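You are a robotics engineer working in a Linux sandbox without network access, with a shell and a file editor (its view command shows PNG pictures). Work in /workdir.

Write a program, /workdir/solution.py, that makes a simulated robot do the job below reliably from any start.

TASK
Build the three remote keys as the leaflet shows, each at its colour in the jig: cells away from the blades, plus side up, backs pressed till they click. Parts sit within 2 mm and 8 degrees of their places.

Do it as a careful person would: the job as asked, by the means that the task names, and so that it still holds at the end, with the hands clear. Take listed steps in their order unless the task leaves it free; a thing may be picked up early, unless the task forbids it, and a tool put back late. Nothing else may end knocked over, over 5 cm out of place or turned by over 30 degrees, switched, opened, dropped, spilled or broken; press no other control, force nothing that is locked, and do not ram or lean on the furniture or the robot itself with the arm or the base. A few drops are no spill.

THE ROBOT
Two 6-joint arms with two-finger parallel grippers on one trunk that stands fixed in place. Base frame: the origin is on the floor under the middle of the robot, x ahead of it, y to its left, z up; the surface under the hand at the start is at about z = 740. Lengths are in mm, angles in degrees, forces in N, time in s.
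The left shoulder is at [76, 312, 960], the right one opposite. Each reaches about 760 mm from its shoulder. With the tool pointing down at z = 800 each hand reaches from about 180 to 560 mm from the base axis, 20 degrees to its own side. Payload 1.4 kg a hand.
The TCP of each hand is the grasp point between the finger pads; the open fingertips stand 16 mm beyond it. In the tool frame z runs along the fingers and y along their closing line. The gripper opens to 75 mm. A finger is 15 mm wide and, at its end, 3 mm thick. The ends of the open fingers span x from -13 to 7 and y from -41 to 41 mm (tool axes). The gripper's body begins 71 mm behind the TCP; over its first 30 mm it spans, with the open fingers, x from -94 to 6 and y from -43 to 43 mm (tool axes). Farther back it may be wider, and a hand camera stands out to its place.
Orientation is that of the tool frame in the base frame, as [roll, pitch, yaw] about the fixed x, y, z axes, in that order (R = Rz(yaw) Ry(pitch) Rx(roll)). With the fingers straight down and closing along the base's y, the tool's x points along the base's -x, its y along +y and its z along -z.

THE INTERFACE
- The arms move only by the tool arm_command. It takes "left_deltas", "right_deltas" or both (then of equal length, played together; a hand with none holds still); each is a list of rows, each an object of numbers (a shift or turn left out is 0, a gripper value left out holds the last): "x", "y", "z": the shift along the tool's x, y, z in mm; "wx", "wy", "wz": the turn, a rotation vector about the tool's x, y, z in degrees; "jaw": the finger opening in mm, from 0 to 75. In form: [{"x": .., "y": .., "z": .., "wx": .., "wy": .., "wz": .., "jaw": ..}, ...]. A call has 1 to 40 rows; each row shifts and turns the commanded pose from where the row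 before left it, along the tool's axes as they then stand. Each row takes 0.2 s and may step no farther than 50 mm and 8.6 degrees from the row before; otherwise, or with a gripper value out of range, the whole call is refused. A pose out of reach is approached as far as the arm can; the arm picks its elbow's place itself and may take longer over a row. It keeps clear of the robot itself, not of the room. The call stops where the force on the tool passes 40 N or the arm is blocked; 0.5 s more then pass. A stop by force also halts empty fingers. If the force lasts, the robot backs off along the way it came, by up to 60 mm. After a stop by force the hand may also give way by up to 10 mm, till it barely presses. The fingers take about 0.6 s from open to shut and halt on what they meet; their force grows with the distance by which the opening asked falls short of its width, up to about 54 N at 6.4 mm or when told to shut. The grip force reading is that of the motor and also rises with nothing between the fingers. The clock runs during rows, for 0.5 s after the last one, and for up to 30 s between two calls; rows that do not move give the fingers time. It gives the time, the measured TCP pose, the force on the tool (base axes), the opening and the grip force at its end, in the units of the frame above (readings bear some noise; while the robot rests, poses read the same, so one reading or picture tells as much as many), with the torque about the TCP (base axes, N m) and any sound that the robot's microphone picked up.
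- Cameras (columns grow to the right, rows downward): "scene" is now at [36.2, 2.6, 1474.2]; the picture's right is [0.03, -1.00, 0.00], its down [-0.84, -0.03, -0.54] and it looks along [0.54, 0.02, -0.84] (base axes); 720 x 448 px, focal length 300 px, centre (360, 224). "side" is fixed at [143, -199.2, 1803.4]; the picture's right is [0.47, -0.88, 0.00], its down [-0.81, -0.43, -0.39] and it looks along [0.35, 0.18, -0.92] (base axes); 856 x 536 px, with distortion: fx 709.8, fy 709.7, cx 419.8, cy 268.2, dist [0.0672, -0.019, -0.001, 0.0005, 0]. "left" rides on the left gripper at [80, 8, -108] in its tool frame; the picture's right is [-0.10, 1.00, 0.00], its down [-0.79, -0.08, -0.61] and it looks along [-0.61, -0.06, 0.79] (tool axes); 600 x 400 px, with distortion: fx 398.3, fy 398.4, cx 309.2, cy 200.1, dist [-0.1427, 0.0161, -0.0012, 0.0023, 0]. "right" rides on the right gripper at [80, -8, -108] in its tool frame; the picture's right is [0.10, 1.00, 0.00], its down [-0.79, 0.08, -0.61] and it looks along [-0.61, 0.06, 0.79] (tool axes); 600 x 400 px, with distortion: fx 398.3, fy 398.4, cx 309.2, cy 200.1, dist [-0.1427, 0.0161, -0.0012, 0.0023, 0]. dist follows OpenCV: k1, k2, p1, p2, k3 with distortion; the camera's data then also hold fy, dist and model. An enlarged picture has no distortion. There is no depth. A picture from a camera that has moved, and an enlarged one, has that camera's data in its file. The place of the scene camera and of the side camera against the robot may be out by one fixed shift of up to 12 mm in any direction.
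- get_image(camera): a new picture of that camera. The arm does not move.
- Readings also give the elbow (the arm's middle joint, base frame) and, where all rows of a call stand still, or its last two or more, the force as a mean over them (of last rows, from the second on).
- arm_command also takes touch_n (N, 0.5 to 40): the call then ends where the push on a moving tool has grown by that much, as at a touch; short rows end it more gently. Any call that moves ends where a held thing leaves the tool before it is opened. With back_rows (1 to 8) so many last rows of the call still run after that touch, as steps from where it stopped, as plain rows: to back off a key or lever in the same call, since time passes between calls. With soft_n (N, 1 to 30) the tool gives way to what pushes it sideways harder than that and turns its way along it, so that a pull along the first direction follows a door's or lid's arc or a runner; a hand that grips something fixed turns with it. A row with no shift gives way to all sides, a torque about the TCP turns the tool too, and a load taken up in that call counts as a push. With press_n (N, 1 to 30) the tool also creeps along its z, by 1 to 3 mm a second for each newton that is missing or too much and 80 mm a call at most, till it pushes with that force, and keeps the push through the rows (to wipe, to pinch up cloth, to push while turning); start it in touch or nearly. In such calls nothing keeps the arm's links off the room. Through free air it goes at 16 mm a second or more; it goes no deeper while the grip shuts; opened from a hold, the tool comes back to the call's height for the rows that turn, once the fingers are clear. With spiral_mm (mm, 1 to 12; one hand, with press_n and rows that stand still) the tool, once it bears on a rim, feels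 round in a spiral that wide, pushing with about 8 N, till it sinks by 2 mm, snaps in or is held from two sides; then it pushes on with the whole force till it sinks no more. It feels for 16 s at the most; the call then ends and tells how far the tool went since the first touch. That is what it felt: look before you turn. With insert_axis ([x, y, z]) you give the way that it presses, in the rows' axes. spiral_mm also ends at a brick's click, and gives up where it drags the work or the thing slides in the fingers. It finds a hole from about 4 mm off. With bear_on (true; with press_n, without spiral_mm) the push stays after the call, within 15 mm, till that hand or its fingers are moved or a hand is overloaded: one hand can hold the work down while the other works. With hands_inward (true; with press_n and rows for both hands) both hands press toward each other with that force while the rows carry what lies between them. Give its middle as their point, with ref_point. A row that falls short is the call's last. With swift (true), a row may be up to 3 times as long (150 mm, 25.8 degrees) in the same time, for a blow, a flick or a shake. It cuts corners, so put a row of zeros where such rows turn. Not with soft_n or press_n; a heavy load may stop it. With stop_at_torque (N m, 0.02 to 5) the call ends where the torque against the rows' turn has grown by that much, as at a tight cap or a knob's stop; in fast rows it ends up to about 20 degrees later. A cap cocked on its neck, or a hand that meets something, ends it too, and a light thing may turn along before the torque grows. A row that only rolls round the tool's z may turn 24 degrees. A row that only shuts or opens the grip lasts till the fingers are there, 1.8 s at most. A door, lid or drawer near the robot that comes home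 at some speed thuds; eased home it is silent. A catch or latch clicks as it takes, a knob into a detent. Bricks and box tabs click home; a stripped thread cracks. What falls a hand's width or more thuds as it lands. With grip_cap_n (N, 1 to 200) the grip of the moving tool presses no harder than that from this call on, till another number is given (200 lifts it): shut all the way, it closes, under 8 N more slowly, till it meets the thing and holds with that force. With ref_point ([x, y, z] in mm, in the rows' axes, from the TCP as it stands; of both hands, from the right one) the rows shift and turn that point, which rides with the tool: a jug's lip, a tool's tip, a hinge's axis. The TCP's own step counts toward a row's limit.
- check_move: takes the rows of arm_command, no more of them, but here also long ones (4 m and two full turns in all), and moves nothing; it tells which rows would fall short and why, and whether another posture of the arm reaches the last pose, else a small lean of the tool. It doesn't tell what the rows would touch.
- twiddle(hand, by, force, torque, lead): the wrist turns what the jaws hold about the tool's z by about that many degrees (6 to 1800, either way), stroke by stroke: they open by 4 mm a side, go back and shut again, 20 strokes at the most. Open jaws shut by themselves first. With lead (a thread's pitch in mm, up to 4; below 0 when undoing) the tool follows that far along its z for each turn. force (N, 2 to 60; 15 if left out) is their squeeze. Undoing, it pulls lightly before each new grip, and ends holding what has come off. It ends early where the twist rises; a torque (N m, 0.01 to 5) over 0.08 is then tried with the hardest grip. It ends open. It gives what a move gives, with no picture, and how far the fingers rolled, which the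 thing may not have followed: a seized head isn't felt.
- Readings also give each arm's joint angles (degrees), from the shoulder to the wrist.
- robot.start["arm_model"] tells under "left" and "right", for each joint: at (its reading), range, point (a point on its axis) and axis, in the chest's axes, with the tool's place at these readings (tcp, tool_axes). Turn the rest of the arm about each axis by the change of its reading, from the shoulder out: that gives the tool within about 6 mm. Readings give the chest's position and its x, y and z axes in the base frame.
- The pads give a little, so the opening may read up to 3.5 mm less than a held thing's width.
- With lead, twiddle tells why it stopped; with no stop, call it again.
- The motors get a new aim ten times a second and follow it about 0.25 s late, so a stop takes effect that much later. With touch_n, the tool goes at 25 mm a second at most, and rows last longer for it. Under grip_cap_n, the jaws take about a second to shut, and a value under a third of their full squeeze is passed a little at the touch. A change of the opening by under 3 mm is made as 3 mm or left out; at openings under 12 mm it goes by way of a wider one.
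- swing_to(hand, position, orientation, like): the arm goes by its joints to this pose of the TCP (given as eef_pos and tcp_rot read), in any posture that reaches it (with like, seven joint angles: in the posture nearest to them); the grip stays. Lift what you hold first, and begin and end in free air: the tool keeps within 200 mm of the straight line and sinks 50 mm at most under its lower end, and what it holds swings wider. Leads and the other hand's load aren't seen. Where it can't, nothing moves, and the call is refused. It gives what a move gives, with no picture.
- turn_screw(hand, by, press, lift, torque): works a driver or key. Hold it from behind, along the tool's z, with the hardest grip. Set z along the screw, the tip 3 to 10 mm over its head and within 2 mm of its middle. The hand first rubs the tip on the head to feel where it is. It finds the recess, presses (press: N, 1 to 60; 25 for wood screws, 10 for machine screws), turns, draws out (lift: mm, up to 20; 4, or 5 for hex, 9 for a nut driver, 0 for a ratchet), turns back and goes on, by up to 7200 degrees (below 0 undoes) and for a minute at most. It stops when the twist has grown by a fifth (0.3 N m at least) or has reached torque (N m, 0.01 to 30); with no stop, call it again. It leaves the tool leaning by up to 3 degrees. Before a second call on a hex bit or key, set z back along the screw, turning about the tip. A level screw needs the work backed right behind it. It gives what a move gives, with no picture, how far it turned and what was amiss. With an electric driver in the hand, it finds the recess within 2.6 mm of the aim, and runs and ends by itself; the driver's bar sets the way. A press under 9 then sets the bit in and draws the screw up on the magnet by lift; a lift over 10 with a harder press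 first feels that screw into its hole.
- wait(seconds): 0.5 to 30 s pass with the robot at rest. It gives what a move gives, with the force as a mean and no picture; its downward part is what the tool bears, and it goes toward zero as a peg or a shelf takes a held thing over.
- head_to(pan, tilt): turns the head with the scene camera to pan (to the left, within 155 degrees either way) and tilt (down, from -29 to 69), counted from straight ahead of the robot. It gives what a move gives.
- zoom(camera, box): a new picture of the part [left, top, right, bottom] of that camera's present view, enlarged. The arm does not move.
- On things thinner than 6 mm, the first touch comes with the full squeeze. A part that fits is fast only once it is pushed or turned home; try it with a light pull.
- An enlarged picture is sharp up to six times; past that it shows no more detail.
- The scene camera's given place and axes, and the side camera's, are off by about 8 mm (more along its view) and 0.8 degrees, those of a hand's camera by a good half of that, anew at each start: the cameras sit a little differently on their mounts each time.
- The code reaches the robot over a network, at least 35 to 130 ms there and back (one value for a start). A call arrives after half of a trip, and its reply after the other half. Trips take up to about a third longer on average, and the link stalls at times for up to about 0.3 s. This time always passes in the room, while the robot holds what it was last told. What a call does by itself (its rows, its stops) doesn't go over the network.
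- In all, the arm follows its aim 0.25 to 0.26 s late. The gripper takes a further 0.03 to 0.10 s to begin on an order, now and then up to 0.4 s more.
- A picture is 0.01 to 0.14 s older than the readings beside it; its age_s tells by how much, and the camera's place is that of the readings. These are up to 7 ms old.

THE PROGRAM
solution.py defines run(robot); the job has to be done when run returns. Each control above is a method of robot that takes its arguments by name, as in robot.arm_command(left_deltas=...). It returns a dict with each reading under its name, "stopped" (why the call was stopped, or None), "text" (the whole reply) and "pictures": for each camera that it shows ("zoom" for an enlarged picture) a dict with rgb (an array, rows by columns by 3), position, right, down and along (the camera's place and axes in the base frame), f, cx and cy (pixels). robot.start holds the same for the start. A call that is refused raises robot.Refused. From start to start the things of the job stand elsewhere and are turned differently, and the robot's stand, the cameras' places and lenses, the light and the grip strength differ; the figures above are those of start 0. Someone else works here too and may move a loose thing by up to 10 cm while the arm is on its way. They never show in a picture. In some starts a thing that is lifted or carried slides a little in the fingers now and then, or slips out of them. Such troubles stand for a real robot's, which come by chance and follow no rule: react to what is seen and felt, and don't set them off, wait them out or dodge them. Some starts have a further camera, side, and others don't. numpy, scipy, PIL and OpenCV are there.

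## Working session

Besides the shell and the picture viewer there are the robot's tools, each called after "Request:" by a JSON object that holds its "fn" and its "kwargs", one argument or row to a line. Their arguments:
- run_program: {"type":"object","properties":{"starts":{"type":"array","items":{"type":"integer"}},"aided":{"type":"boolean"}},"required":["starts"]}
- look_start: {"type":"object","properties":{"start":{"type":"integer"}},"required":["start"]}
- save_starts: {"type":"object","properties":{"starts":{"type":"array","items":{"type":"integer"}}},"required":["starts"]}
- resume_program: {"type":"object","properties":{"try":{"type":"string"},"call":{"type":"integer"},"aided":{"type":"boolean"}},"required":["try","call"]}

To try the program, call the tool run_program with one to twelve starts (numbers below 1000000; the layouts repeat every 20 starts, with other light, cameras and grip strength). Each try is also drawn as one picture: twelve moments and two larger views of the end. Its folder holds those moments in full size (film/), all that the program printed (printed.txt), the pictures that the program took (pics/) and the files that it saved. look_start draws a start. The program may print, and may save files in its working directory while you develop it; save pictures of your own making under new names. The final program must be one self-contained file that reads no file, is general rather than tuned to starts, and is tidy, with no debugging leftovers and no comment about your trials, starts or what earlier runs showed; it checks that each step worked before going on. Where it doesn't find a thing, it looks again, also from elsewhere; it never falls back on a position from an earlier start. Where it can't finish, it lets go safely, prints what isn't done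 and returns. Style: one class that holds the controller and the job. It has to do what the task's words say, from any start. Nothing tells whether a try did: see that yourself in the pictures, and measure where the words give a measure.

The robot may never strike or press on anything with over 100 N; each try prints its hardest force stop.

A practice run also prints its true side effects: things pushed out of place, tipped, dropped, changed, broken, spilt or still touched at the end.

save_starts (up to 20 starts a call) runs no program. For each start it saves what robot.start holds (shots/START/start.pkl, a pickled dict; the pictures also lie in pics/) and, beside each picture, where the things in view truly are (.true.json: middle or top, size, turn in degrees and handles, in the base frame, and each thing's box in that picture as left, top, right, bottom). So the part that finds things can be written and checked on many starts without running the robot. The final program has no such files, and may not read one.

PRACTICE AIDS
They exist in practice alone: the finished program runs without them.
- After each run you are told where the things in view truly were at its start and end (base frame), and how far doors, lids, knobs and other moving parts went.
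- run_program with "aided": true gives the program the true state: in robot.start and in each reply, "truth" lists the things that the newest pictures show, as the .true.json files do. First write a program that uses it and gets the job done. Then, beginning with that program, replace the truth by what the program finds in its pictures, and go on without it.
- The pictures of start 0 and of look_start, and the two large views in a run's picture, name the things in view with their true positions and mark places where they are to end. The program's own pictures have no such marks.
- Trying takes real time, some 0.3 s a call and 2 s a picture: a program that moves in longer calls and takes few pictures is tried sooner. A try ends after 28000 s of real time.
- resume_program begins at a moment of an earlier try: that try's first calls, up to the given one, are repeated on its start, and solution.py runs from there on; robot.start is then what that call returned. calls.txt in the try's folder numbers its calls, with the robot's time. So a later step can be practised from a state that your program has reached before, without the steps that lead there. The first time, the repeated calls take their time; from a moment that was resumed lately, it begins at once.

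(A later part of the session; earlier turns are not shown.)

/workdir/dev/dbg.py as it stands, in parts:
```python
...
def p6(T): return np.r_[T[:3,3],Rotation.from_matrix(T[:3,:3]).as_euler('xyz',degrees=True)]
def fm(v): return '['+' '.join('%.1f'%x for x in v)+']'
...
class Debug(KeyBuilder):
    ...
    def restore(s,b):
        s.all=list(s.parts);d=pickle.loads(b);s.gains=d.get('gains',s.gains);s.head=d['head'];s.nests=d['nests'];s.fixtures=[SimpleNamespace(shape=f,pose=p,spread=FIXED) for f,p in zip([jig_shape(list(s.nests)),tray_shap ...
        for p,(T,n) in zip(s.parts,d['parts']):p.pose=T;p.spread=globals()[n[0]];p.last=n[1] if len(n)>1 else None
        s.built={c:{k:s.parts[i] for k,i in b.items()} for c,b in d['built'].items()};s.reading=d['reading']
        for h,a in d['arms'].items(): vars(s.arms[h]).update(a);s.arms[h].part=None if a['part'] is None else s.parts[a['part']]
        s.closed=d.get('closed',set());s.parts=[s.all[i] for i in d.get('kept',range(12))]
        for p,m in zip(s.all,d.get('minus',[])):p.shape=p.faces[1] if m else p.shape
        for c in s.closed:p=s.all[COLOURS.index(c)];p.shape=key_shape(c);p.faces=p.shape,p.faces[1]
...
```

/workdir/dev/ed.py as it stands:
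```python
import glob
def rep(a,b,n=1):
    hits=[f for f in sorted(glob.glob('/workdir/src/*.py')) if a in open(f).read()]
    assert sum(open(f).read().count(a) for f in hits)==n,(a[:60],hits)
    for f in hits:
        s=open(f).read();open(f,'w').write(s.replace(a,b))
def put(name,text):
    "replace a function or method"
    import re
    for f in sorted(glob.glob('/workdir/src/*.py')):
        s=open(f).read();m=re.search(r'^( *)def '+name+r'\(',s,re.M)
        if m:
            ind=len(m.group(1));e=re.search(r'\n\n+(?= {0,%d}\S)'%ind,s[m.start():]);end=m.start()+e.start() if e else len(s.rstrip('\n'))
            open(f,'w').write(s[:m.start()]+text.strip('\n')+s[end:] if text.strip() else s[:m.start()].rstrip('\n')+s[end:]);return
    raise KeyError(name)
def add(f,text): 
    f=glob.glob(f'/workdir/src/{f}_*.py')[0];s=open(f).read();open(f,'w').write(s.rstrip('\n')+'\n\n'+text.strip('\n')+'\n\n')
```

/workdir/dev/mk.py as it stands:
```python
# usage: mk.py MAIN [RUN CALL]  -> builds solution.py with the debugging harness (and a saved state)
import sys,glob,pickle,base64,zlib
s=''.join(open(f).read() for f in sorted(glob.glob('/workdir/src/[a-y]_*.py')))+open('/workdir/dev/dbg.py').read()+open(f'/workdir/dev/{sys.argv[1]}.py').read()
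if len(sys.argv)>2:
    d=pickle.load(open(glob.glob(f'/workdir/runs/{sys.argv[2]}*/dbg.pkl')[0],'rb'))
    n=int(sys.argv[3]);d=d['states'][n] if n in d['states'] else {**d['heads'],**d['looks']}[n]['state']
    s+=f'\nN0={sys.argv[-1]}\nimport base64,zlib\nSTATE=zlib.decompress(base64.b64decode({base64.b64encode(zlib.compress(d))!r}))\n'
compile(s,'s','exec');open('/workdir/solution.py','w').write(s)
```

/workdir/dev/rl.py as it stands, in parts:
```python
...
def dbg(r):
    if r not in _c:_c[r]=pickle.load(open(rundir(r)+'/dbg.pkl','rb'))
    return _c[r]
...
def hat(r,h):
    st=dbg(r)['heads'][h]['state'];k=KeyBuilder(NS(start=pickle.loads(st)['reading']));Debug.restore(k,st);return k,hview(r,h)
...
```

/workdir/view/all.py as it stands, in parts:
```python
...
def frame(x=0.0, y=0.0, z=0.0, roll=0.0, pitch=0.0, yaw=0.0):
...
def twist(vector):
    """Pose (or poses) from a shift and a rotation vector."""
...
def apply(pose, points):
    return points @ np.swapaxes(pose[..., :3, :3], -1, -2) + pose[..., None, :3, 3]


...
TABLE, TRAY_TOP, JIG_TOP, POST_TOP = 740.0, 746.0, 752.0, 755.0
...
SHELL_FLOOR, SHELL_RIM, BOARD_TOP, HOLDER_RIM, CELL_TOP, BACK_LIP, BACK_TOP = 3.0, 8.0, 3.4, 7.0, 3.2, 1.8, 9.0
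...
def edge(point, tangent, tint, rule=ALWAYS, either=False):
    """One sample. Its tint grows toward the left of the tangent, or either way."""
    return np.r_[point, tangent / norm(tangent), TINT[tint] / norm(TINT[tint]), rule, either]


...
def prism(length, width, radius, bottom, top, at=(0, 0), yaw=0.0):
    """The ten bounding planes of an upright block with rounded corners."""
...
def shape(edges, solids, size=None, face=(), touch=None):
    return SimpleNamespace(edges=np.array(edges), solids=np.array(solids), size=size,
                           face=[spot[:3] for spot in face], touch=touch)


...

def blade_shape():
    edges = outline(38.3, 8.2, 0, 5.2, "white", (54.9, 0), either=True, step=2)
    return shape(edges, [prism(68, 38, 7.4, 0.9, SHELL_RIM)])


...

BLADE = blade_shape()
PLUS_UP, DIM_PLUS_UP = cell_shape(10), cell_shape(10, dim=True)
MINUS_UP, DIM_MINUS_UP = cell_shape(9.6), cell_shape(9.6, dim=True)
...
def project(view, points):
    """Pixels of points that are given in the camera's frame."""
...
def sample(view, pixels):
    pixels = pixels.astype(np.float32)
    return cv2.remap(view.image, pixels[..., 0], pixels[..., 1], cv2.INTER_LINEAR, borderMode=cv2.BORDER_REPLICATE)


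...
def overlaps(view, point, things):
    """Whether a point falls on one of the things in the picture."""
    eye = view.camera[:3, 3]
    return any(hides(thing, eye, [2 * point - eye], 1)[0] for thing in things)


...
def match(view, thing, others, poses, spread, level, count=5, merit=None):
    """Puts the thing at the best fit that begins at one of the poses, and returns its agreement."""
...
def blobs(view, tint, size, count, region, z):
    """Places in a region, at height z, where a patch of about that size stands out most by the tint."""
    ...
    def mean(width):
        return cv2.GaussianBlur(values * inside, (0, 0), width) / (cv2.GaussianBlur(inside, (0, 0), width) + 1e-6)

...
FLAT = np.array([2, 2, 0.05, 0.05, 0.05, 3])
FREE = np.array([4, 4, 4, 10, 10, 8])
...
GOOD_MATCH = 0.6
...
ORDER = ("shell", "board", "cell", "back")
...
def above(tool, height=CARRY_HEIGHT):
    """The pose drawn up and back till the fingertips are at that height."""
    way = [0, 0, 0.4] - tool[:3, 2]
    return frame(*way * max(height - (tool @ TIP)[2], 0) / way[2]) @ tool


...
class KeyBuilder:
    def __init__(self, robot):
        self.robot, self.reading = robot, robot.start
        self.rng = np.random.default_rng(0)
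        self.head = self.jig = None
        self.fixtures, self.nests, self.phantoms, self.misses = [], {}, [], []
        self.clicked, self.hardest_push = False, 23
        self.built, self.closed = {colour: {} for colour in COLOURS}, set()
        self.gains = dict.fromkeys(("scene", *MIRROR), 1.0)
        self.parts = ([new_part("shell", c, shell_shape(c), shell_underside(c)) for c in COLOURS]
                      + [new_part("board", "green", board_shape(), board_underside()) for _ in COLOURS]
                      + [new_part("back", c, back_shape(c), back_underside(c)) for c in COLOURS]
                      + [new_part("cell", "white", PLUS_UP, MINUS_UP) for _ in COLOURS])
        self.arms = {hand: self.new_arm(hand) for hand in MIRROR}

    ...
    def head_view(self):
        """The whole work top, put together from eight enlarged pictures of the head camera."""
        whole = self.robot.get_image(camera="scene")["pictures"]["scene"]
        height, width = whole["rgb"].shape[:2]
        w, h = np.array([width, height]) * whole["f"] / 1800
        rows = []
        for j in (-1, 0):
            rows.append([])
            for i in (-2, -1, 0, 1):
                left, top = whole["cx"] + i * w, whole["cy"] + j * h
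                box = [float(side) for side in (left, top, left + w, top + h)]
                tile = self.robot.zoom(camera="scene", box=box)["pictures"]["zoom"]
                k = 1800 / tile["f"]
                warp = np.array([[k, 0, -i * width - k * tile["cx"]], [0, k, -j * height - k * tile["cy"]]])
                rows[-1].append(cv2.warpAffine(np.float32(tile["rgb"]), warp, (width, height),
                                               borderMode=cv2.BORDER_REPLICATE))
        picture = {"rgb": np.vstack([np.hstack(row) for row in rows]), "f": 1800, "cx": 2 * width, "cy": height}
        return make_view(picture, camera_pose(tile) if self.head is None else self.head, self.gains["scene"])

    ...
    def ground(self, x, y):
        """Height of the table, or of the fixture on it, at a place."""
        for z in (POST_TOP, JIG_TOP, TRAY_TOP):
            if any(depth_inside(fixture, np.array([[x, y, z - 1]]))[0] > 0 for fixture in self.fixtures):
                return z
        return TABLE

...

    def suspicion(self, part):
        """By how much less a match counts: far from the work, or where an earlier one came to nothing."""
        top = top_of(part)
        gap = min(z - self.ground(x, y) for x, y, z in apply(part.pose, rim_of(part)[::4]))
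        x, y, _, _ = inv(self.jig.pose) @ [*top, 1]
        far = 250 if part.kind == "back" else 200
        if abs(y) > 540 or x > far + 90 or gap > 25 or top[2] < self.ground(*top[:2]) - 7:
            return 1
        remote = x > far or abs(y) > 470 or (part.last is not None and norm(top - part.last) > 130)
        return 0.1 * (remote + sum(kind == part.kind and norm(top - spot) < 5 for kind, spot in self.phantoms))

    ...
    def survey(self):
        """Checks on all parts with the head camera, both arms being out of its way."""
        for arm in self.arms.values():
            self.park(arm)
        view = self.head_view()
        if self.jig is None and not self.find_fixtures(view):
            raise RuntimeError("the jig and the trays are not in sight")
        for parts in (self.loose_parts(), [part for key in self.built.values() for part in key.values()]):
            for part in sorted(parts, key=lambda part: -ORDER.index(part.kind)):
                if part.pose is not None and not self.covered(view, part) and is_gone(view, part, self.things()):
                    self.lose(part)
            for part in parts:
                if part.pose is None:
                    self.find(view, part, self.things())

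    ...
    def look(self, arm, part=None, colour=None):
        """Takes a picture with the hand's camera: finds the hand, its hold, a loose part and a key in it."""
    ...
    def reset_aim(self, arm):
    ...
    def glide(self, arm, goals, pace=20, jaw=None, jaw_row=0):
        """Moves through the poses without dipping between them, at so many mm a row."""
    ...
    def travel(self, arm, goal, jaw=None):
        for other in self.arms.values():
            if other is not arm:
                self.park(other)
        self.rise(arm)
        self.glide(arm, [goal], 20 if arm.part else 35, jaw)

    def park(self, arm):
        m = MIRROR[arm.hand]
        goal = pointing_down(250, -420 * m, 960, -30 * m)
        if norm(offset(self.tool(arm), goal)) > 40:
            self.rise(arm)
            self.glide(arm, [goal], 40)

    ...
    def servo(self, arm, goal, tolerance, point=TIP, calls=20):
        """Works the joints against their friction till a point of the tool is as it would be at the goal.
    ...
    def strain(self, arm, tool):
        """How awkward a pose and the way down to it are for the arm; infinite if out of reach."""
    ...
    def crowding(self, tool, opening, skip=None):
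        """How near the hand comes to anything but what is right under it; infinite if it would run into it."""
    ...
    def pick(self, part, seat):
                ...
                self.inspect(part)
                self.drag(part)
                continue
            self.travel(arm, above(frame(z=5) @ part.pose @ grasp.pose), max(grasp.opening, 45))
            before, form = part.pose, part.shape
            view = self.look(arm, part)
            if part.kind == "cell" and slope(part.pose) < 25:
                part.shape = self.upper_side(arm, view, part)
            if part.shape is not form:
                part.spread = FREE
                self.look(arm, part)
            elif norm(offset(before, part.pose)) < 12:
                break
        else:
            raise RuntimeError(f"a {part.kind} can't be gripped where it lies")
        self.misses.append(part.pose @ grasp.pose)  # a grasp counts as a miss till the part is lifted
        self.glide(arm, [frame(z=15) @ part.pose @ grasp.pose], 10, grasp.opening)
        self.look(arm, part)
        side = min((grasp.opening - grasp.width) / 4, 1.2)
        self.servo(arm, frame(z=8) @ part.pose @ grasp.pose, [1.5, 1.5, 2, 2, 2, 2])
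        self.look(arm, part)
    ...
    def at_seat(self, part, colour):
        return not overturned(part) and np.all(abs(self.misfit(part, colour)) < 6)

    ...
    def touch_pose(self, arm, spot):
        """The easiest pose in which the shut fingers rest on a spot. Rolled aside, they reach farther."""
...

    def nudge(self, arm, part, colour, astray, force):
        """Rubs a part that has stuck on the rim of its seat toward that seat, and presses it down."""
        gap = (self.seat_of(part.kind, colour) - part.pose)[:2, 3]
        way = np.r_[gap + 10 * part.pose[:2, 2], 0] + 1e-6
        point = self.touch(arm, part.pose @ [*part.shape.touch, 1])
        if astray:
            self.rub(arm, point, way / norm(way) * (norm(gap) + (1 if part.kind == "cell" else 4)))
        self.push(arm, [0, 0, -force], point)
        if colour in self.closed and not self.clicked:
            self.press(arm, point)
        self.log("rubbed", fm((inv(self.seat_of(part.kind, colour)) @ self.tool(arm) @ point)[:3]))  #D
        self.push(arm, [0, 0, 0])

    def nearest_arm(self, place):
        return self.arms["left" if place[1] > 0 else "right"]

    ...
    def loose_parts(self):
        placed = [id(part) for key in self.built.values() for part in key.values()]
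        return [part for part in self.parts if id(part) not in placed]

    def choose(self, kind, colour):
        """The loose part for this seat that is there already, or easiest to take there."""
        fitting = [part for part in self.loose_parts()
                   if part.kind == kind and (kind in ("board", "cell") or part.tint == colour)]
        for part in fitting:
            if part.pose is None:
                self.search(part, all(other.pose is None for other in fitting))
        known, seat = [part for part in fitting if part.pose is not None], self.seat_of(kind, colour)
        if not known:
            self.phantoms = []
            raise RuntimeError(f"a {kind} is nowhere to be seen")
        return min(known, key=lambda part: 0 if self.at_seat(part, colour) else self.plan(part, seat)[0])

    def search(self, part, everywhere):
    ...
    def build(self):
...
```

```bash
cd /workdir/dev; export OMP_NUM_THREADS=1; python3 - <<'E'
from ed import *
rep('''def blade_shape():
''','''def standing_cell_shape():
    """Of a cell that stands on its edge, only the top of the rim shines."""
    edges = [edge((turned @ [0, side * CELL_TOP / 2, 10, 1])[:3], -side * turned[:3, 0], "white")
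             for turned in [frame(z=10, pitch=angle) for angle in range(-48, 49, 8)] for side in (1, -1)]
    return shape(edges, [prism(14, 1, 0, 0, 14)])


def blade_shape():
''')
rep('BLADE = blade_shape()\n','BLADE, ON_EDGE = blade_shape(), standing_cell_shape()\n')
rep('self.fixtures, self.nests, self.phantoms, self.misses = [], {}, [], []','self.fixtures, self.nests, self.phantoms, self.misses, self.swept = [], {}, [], [], []')
rep('''    def suspicion(self, part):
''','''    def standing_matches(self, view):
        """Fits a cell on its edge to bright specks that belong to no known part and haven't been swept yet."""
        def region(points):
            return np.all(abs(apply(inv(self.jig.pose), points) + [30, 0, 0]) < [200, 450, 50], -1)

        known = [part for part in self.parts if part.pose is not None]
        for spot in blobs(view, "white", 10, 150, region, TRAY_TOP + 20):
            if not overlaps(view, spot, known) and all(norm((spot - place)[:2]) > 12 for place in self.swept):
                cell, draws = SimpleNamespace(shape=ON_EDGE), self.rng.normal(size=(5000, 6)) * [4, 3, 0, 0, 0, 90]
                share = match(view, cell, [], frame(*spot[:2], self.ground(*spot[:2])) @ twist(draws), FLAT, 1, 2)
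                across = apply(inv(view.camera) @ cell.pose, np.array([(0, y, 20) for y in (0, -3.5, 3.5)]))
                rim, *beside = sample(view, project(view, across)[None])[0].mean(1) + 1
                yield share * min(rim / max(beside), 1.5), cell.pose

    def suspicion(self, part):
''')
rep('''        """Checks on all parts with the head camera, both arms being out of its way."""
        for arm in self.arms.values():
            self.park(arm)
''','''        """Checks on all parts with the head camera."""
''')
rep('''        """The whole work top, put together from eight enlarged pictures of the head camera."""
''','''        """The whole work top with both arms out of the way, put together from eight enlarged pictures."""
        for arm in self.arms.values():
            self.park(arm)
''')
rep('''    def nudge(self, arm''','''    def topple(self, cell):
        """Sweeps the shut fingers across what looks most like a lost cell that stands on its edge."""
        share, pose = max(self.standing_matches(self.head_view()), key=lambda found: found[0], default=(0, None))
        if share > GOOD_MATCH:
            arm = self.nearest_arm(pose[:3, 3])
            self.swept.append(pose[:3, 3])
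            sweeps = [[self.touch_pose(arm, pose @ [0, side * y, 14, 1]) for y in (-20, -4, 12)] for side in (1, -1)]
            costs = [sum(self.strain(arm, tool) + self.crowding(tool, 0) for tool in sweep) for sweep in sweeps]
            if min(costs) < np.inf:
                start, _, end = sweeps[np.argmin(costs)]
                self.travel(arm, above(start), 0)
                self.look(arm)
                self.servo(arm, start, [2, 2, 1.5, 3, 3, 5], calls=8)
                self.glide(arm, [end], 6)
                cell.last = (pose @ [0, 0, CELL_TOP, 1])[:3]

    def nudge(self, arm''')
rep('''            self.phantoms = []
            raise''','''            self.phantoms = []
            if kind == "cell":
                self.topple(fitting[0])
            raise''')
rep('''            if part.shape is not form:
                part.spread = FREE
                self.look(arm, part)
''','''            if part.shape is not form:
                form, part.spread = part.shape, FREE
                self.look(arm, part)
                part.shape = form if part.kind == "cell" else part.shape
''')
E
cat > se.py <<'E'
from rl import *
import random
cases=[('034_start41',140,(369,-1)),('034_start45',326,(345,8)),('035_start42',484,(563,227)),('056_start157',693,(549,88)),('056_start157',445,(549,88))]
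for f in sorted(glob.glob('/workdir/runs/06[45]*/dbg.pkl')):
    r=f.split('/')[-2];cases.append((r,sorted(dbg(r)['heads'])[-2],None))
for r,n,xy in cases:
    D=dbg(r);k,v=hat(r,n);Debug.restore(k,D['states'][n]);v.camera=k.head
    t=time.time();R=sorted(k.standing_matches(v),key=lambda a:-a[0]);print(r,xy,len(R),'%.1fs'%(time.time()-t),*['%.2f '%s+fm(p6(T)[[0,1,2]]) for s,T in R[:3]])
E
python3 se.py
```

```text
034_start41 (369, -1) 100 5.1s 1.21 [352.3 4.9 740.0] 0.57 [542.8 97.5 752.0] 0.52 [543.9 -111.8 752.0]
034_start45 (345, 8) 97 4.9s 1.13 [336.0 18.0 740.0] 0.64 [505.5 48.3 752.0] 0.63 [582.9 111.9 746.0]
035_start42 (563, 227) 120 6.2s 1.41 [465.7 22.6 755.0] 1.36 [575.0 209.5 746.0] 0.76 [427.8 -144.8 740.0]
056_start157 (549, 88) 116 5.7s 0.66 [563.3 83.4 752.0] 0.60 [447.6 -107.2 740.0] 0.59 [614.7 -169.4 746.0]
056_start157 (549, 88) 114 5.0s 0.74 [523.5 -75.3 752.0] 0.70 [583.2 153.3 746.0] 0.67 [469.8 -206.9 755.0]
064_start170 None 119 5.2s 0.65 [482.9 -329.7 746.0] 0.55 [724.3 79.2 740.0] 0.51 [465.1 -396.2 746.0]
064_start171 None 127 5.5s 0.65 [418.0 -10.8 752.0] 0.59 [521.6 98.0 752.0] 0.52 [529.1 -110.1 752.0]
064_start172 None 123 5.2s 0.65 [554.8 -235.5 752.0] 0.61 [455.1 -124.9 752.0] 0.60 [601.0 24.8 746.0]
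064_start173 None 121 5.1s 0.62 [453.8 -101.3 752.0] 0.61 [557.9 -213.0 752.0] 0.60 [596.3 220.7 746.0]
064_start174 None 124 5.0s 1.04 [511.5 -32.9 752.0] 0.63 [441.9 -15.5 752.0] 0.59 [418.6 -125.9 740.0]
064_start175 None 118 4.9s 0.77 [424.9 8.9 752.0] 0.76 [431.7 -38.6 752.0] 0.69 [479.7 -99.8 752.0]Traceback (most recent call last):
  File "/workdir/dev/se.py", line 7, in <module>
    D=dbg(r);k,v=hat(r,n);Debug.restore(k,D['states'][n]);v.camera=k.head
                          ~~~~~~~~~~~~~^^^^^^^^^^^^^^^^^^
  File "<string>", line 37, in restore
IndexError: list index out of range
```

```bash
cd /workdir/dev; export OMP_NUM_THREADS=1; python3 - <<'E'
from ed import *
rep("pose @ [0, side * y, 14, 1]","pose @ [0, side * y, 16, 1]")
rep("""            costs = [sum(self.strain(arm, tool) + self.crowding(tool, 0) for tool in sweep) for sweep in sweeps]
""","""            costs = [sum(self.strain(arm, tool) + self.crowding(frame(z=-5) @ tool, 0) for tool in sweep)
                     for sweep in sweeps]
""")
E
cat > m7.py <<'E'
def main(k):
    for a in k.arms.values(): k.reset_aim(a)
    k.build()
E
cd ..; python3 dev/mk.py m7; awk '$2>795 && $2<815' runs/066_start202/calls.txt | tr '\n' ';'
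```

```text
738 797.0 s arm_command;739 797.1 s get_image;740 802.2 s arm_command;741 802.3 s get_image;742 805.9 s arm_command;743 806.0 s get_image;744 809.1 s arm_command;745 809.2 s get_image;746 813.4 s arm_command;747 813.5 s get_image;748 813.6 s zoom;749 813.6 s zoom;750 813.7 s zoom;751 813.8 s zoom;752 813.9 s zoom;753 814.0 s zoom;754 814.0 s zoom;755 814.1 s zoom;
```

Request:
{"fn": "resume_program", "kwargs": {
  "try": "066_start202",
  "call": 746,
  "aided": true
}}

```text
start 202: the program ran to its end; ended at 1573 s after 593 calls; force stops 0; side effects: none; picture: runs/067_start202/film.png
truly, at the start (base frame, mm): key shell middle [479.0, 232.0, 759.0], turned -88.0 degrees; circuit board middle [461.0, -199.0, 759.0], turned -90.0 degrees; coin cell middle [575.0, 270.0, 748.0], turned -92.0 degrees; key shell middle [480.0, 160.0, 759.0], turned -86.0 degrees; circuit board middle [460.0, -263.0, 759.0], turned -90.0 degrees; coin cell middle [573.0, 227.0, 757.0], turned -90.0 degrees; key shell middle [478.0, 298.0, 759.0], turned -91.0 degrees; circuit board middle [471.0, -321.0, 759.0], turned -86.0 degrees; coin cell middle [570.0, 172.0, 754.0], turned -91.0 degrees; key back middle [575.0, -387.0, 747.0], turned -165.0 degrees; key back middle [551.0, -199.0, 754.0], turned -90.0 degrees; key back middle [550.0, -263.0, 754.0], turned -90.0 degrees
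truly, at the end (base frame, mm): key shell middle [501.0, 57.0, 756.0], turned -90.0 degrees; circuit board middle [480.0, 57.0, 759.0], turned -90.0 degrees; coin cell middle [466.0, -94.0, 760.0], turned 23.0 degrees; key shell middle [501.0, -18.0, 756.0], turned -90.0 degrees; circuit board middle [481.0, -94.0, 759.0], turned -89.0 degrees; coin cell middle [466.0, 57.0, 760.0], turned -85.0 degrees; key shell middle [501.0, -93.0, 756.0], turned -90.0 degrees; circuit board middle [480.0, -18.0, 759.0], turned -90.0 degrees; coin cell middle [465.0, -19.0, 760.0], turned -176.0 degrees; key back middle [481.0, 57.0, 763.0], turned -90.0 degrees; key back middle [481.0, -18.0, 763.0], turned -91.0 degrees; key back middle [481.0, -93.0, 763.0], turned -89.0 degrees
fit_part: the fingers have missed a cell
inspect: a cell is not where it was
fit_part: the fingers have missed a cell
inspect: a cell is not where it was
inspect: a cell is not where it was
fit_part: a cell is not where it was
inspect: a cell is not where it was
fit_part: a cell is nowhere to be seen
fit_part: stopped in row 15 (right hand): the held thing left the tool; the commanded pose is now the measured one
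```

```bash
cd /workdir; grep -v -E "servo|jaw|SOUND|push|pressed" runs/067_start202/log.txt | grep -v -E "look [lr] cam [0-9./]+ jump [0-9. ]+$" | cut -c1-150 | sed -n 28,130p
```

```text
72   SEATED? cell [-2.0 1.6 2.8 0.0 6.0] flat [-0.3 0.4 0.0] 0.88 0.81
73   INK 0.289 o0.80 [0]
73  FIT_PART cell white
73   SEARCH cell11 False
79   plan 127 right turn None tool [472.4 -95.9 773.7 -0.1 -14.0 40.7] w 20 0.6s
79   PICK cell9 
79    plan 127 right turn None tool [472.4 -95.9 773.7 -0.1 -14.0 40.7] w 20 0.6s
82    look r cam 0.88/798/1 jump 2.3 0.6 cell 0.98 [473.5 -94.3 757.2 1.1 -0.1 110.7]
83    INK 0.341 o0.78 [0]
85    look r cam 0.84/724/1 jump 1.6 0.2 cell 0.99 [473.5 -94.3 757.3 0.9 -0.1 110.7]
87    look r cam 0.85/668/1 jump 0.2 0.1 cell 0.96 [473.5 -94.3 757.3 0.9 -0.1 110.7]
100    look r cam 0.83/608/1 jump 0.8 0.1 cell 0.76 [473.5 -94.2 757.3 0.9 -0.1 110.7]
113    look r cam 0.83/613/1 jump 0.5 0.1 cell 0.55 [473.5 -94.1 757.3 0.9 -0.1 110.7]
121    look r cam 0.84/621/1 jump 0.5 0.1 cell 0.64 [473.5 -94.0 757.3 0.9 -0.1 110.7]
123    TROUBLE pick the fingers have missed a cell
123   TROUBLE fit_part the fingers have missed a cell
123  RECOVER
123   SURVEY
134  FIT_PART cell white
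134   SEARCH cell11 False
143    look r cam 0.89/922/1 jump 1.3 0.4 cell LOST
143   plan 126 right turn None tool [474.5 -95.1 774.2 0.9 -10.3 120.6] w 20 0.6s
143   PICK cell9 
143    plan 126 right turn None tool [474.5 -95.1 774.2 0.9 -10.3 120.6] w 20 0.6s
145    look r cam 0.88/720/1 jump 3.0 0.8 cell 1.00 [472.4 -95.3 757.2 -0.5 -2.0 110.7]
146    INK 0.086 o0.82 [0]
148    look r cam 0.89/714/1 jump 0.9 0.1 cell 1.00 [472.4 -95.3 757.3 -0.3 -1.8 110.7]
155    look r cam 0.88/679/1 jump 1.2 0.2 cell 0.95 [472.3 -95.4 757.2 -0.3 -1.8 110.7]
168    look r cam 0.87/646/1 jump 0.3 0.1 cell 0.57 [472.3 -95.3 757.3 -0.3 -1.8 110.7]
181    look r cam 0.85/656/1 jump 0.8 0.1 cell 0.67 [472.2 -95.2 757.3 -0.3 -1.8 110.7]
194    look r cam 0.86/647/1 jump 0.4 0.0 cell 0.81 [472.2 -95.0 757.3 -0.3 -1.8 110.7]
196    TROUBLE pick the fingers have missed a cell
196   TROUBLE fit_part the fingers have missed a cell
196  RECOVER
196   SURVEY
207  FIT_PART cell blue
207   SEARCH cell11 False
216    look r cam 0.89/745/1 jump 2.0 0.3 cell LOST
218   SEATED? cell [-1.3 -0.9 1.3 -0.0 3.2] flat [-0.4 -0.5 0.0] 0.95 0.99
219   INK 0.335 o0.79 [0]
219   NUDGE right cell9 blue False 11
232    rubbed [-0.6 -0.7 2.0]
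236   SEATED? cell [-1.0 -0.8 0.7 0.0 2.0] flat [-0.5 -0.5 0.0] 0.99 0.99
237   INK 0.337 o0.79 [0]
237  FIT_PART cell white
237   SEARCH cell11 True
252    look l cam 0.86/648/1 jump 1.1 0.3 cell LOST
259    look r cam 0.92/548/1 jump 2.2 0.5 cell 0.77 [432.6 -18.6 749.9 -1.4 16.5 74.9]
259   plan 172 left turn None tool [434.9 -12.3 763.5 8.9 -39.8 -129.7] w 20 0.7s
259   PICK cell11 
259    plan 172 left turn None tool [434.9 -12.3 763.5 8.9 -39.8 -129.7] w 20 0.7s
262    look l cam 0.69/674/3 jump 2.0 0.3 cell LOST
262    TROUBLE pick a cell is not where it was
262   TROUBLE fit_part a cell is not where it was
262  RECOVER
262   SURVEY
272  FIT_PART cell white
272   SEARCH cell11 True
277    look l cam 0.76/396/1 jump 0.5 0.4 cell LOST
329   TROUBLE fit_part a cell is nowhere to be seen
329  RECOVER
329   SURVEY
340  FIT_PART cell white
340   plan 43 left turn 240 tool [508.1 154.3 763.0 -0.0 -15.0 -13.5] w 20 1.8s
340   PICK cell11 
340    plan 43 left turn 240 tool [508.1 154.3 763.0 -0.0 -15.0 -13.5] w 20 1.8s
342    look l cam 0.84/524/1 jump 0.5 0.2 cell 0.98 [510.1 154.1 746.0 -0.0 -0.0 -93.5]F
343    INK 0.301 o0.81 [0]
345    look l cam 0.84/360/1 jump 0.7 0.1 cell 0.95 [510.1 154.0 746.0 -0.0 -0.0 -93.5]F
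349    look l cam 0.85/327/1 jump 0.1 0.1 cell 0.99 [510.0 153.9 746.0 -0.0 -0.0 -93.5]F
362    look l cam 0.82/302/1 jump 0.6 0.2 cell 0.89 [510.0 153.8 746.0 -0.0 -0.0 -93.5]F
375    look l cam 0.82/305/1 jump 0.8 0.1 cell 0.94 [510.0 153.8 746.0 -0.0 -0.0 -93.5]F
378    look l cam 0.84/485/1 jump 0.8 0.2 held 0.63 [-1.5 -0.0 -18.2 -14.5 2.5 -80.3] at [507.7 155.5 795.4 1.2 -0.3 -93.6]
379   INSERT left white 240
380    look l cam 0.86/726/1 jump 1.0 0.2 held 0.60 [-1.5 -0.0 -18.3 -14.5 2.4 -80.3] at [467.1 -12.1 794.8 -0.1 -0.0 -120.1]
382    look l cam 0.84/670/1 jump 0.9 0.1 held 0.75 [-1.5 0.0 -18.3 -14.6 2.3 -80.2] at [473.1 -16.4 768.6 0.1 -0.1 -120.4]
393    look l cam 0.84/636/1 jump 1.2 0.1 held 0.84 [-1.5 0.1 -18.3 -15.0 2.4 -80.2] at [470.3 -18.2 764.2 -0.6 0.1 -120.7]
398    look l cam 0.83/642/1 jump 0.5 0.1 held 0.70 [-1.5 0.0 -18.3 -15.2 2.4 -80.2] at [473.3 -19.5 764.2 -0.2 -0.0 -120.7]
398    LET_GO left 3
402   SEATED? cell [-0.6 0.1 0.4 -0.0 2.1] flat [-0.3 -0.1 -0.0] 0.97 0.97
403   INK 0.294 o0.73 [1]
403   NUDGE left cell11 white False 11
417    rubbed [0.1 -0.5 3.5]
421   SEATED? cell [-0.5 -0.1 -0.2 -0.0 2.3] flat [-0.7 0.1 0.0] 0.96 0.99
422   INK 0.293 o0.74 [0]
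422  SURVEY
432  FIT_PART back red
432   plan 77 right turn 0 tool [582.5 -386.6 765.0 0.1 -19.0 -74.2] w 38 0.1s
432   PICK back6 
432    plan 77 right turn 0 tool [582.5 -386.6 765.0 0.1 -19.0 -74.2] w 38 0.1s
434    look r cam 0.00/0/0 jump 1.0 0.3 back 0.98 [585.8 -388.5 743.7 0.1 5.0 -74.2]
436    look r cam 0.88/89/1 jump 1.3 0.3 back 0.95 [584.6 -388.7 743.4 -0.1 4.5 -74.0]
439    look r cam 0.89/89/1 jump 0.3 0.1 back 0.91 [584.4 -388.7 743.3 -0.1 4.5 -74.0]
444    look r cam 0.91/92/1 jump 0.7 0.1 back 0.94 [584.3 -388.7 743.3 -0.1 4.5 -74.0]
447    look r cam 0.00/0/0 jump 0.2 0.1 held 0.85 [-7.0 0.1 -19.8 -0.3 24.9 -0.5] at [582.7 -378.3 788.3 -0.0 4.6 -74.2]
448   STOPPED stopped in row 15 (right hand): the held thing left the tool; the commanded pose is now the measured one
451   TROUBLE fit_part stopped in row 15 (right hand): the held thing left the tool; the commanded pose is now the measured one
451  RECOVER
451   SURVEY
461  FIT_PART back red
461   plan 78 right turn 180 tool [582.8 -137.1 764.8 3.1 -18.7 -23.1] w 38 0.0s
461   PICK back6 
461    plan 78 right turn 180 tool [582.8 -137.1 764.8 3.1 -18.7 -23.1] w 38 0.0s
```

```bash
cd /workdir/dev; export OMP_NUM_THREADS=1; python3 - <<'E'
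from ed import *
rep('''    def choose(self, kind, colour):
''','''    def suits(self, part, colour):
        """Shells and backs go by their colour. Any board or cell will do that isn't at another key's open seat."""
        if part.kind in ("shell", "back"):
            return part.tint == colour
        return part.pose is None or not any(self.at_seat(part, other) for other, key in self.built.items()
                                            if other != colour and len(key) == ORDER.index(part.kind))

    def choose(self, kind, colour):
''')
rep('''        fitting = [part for part in self.loose_parts()
                   if part.kind == kind and (kind in ("board", "cell") or part.tint == colour)]
''','''        fitting = [part for part in self.loose_parts() if part.kind == kind and self.suits(part, colour)]
''')
rep('''            if kind == "cell":
                self.topple(fitting[0])
''','''            if kind == "cell" and fitting:
                self.topple(fitting[0])
''')
E
cd ..; python3 dev/sv.py 066; python3 dev/mk.py m1
```

```text
(no output)
```

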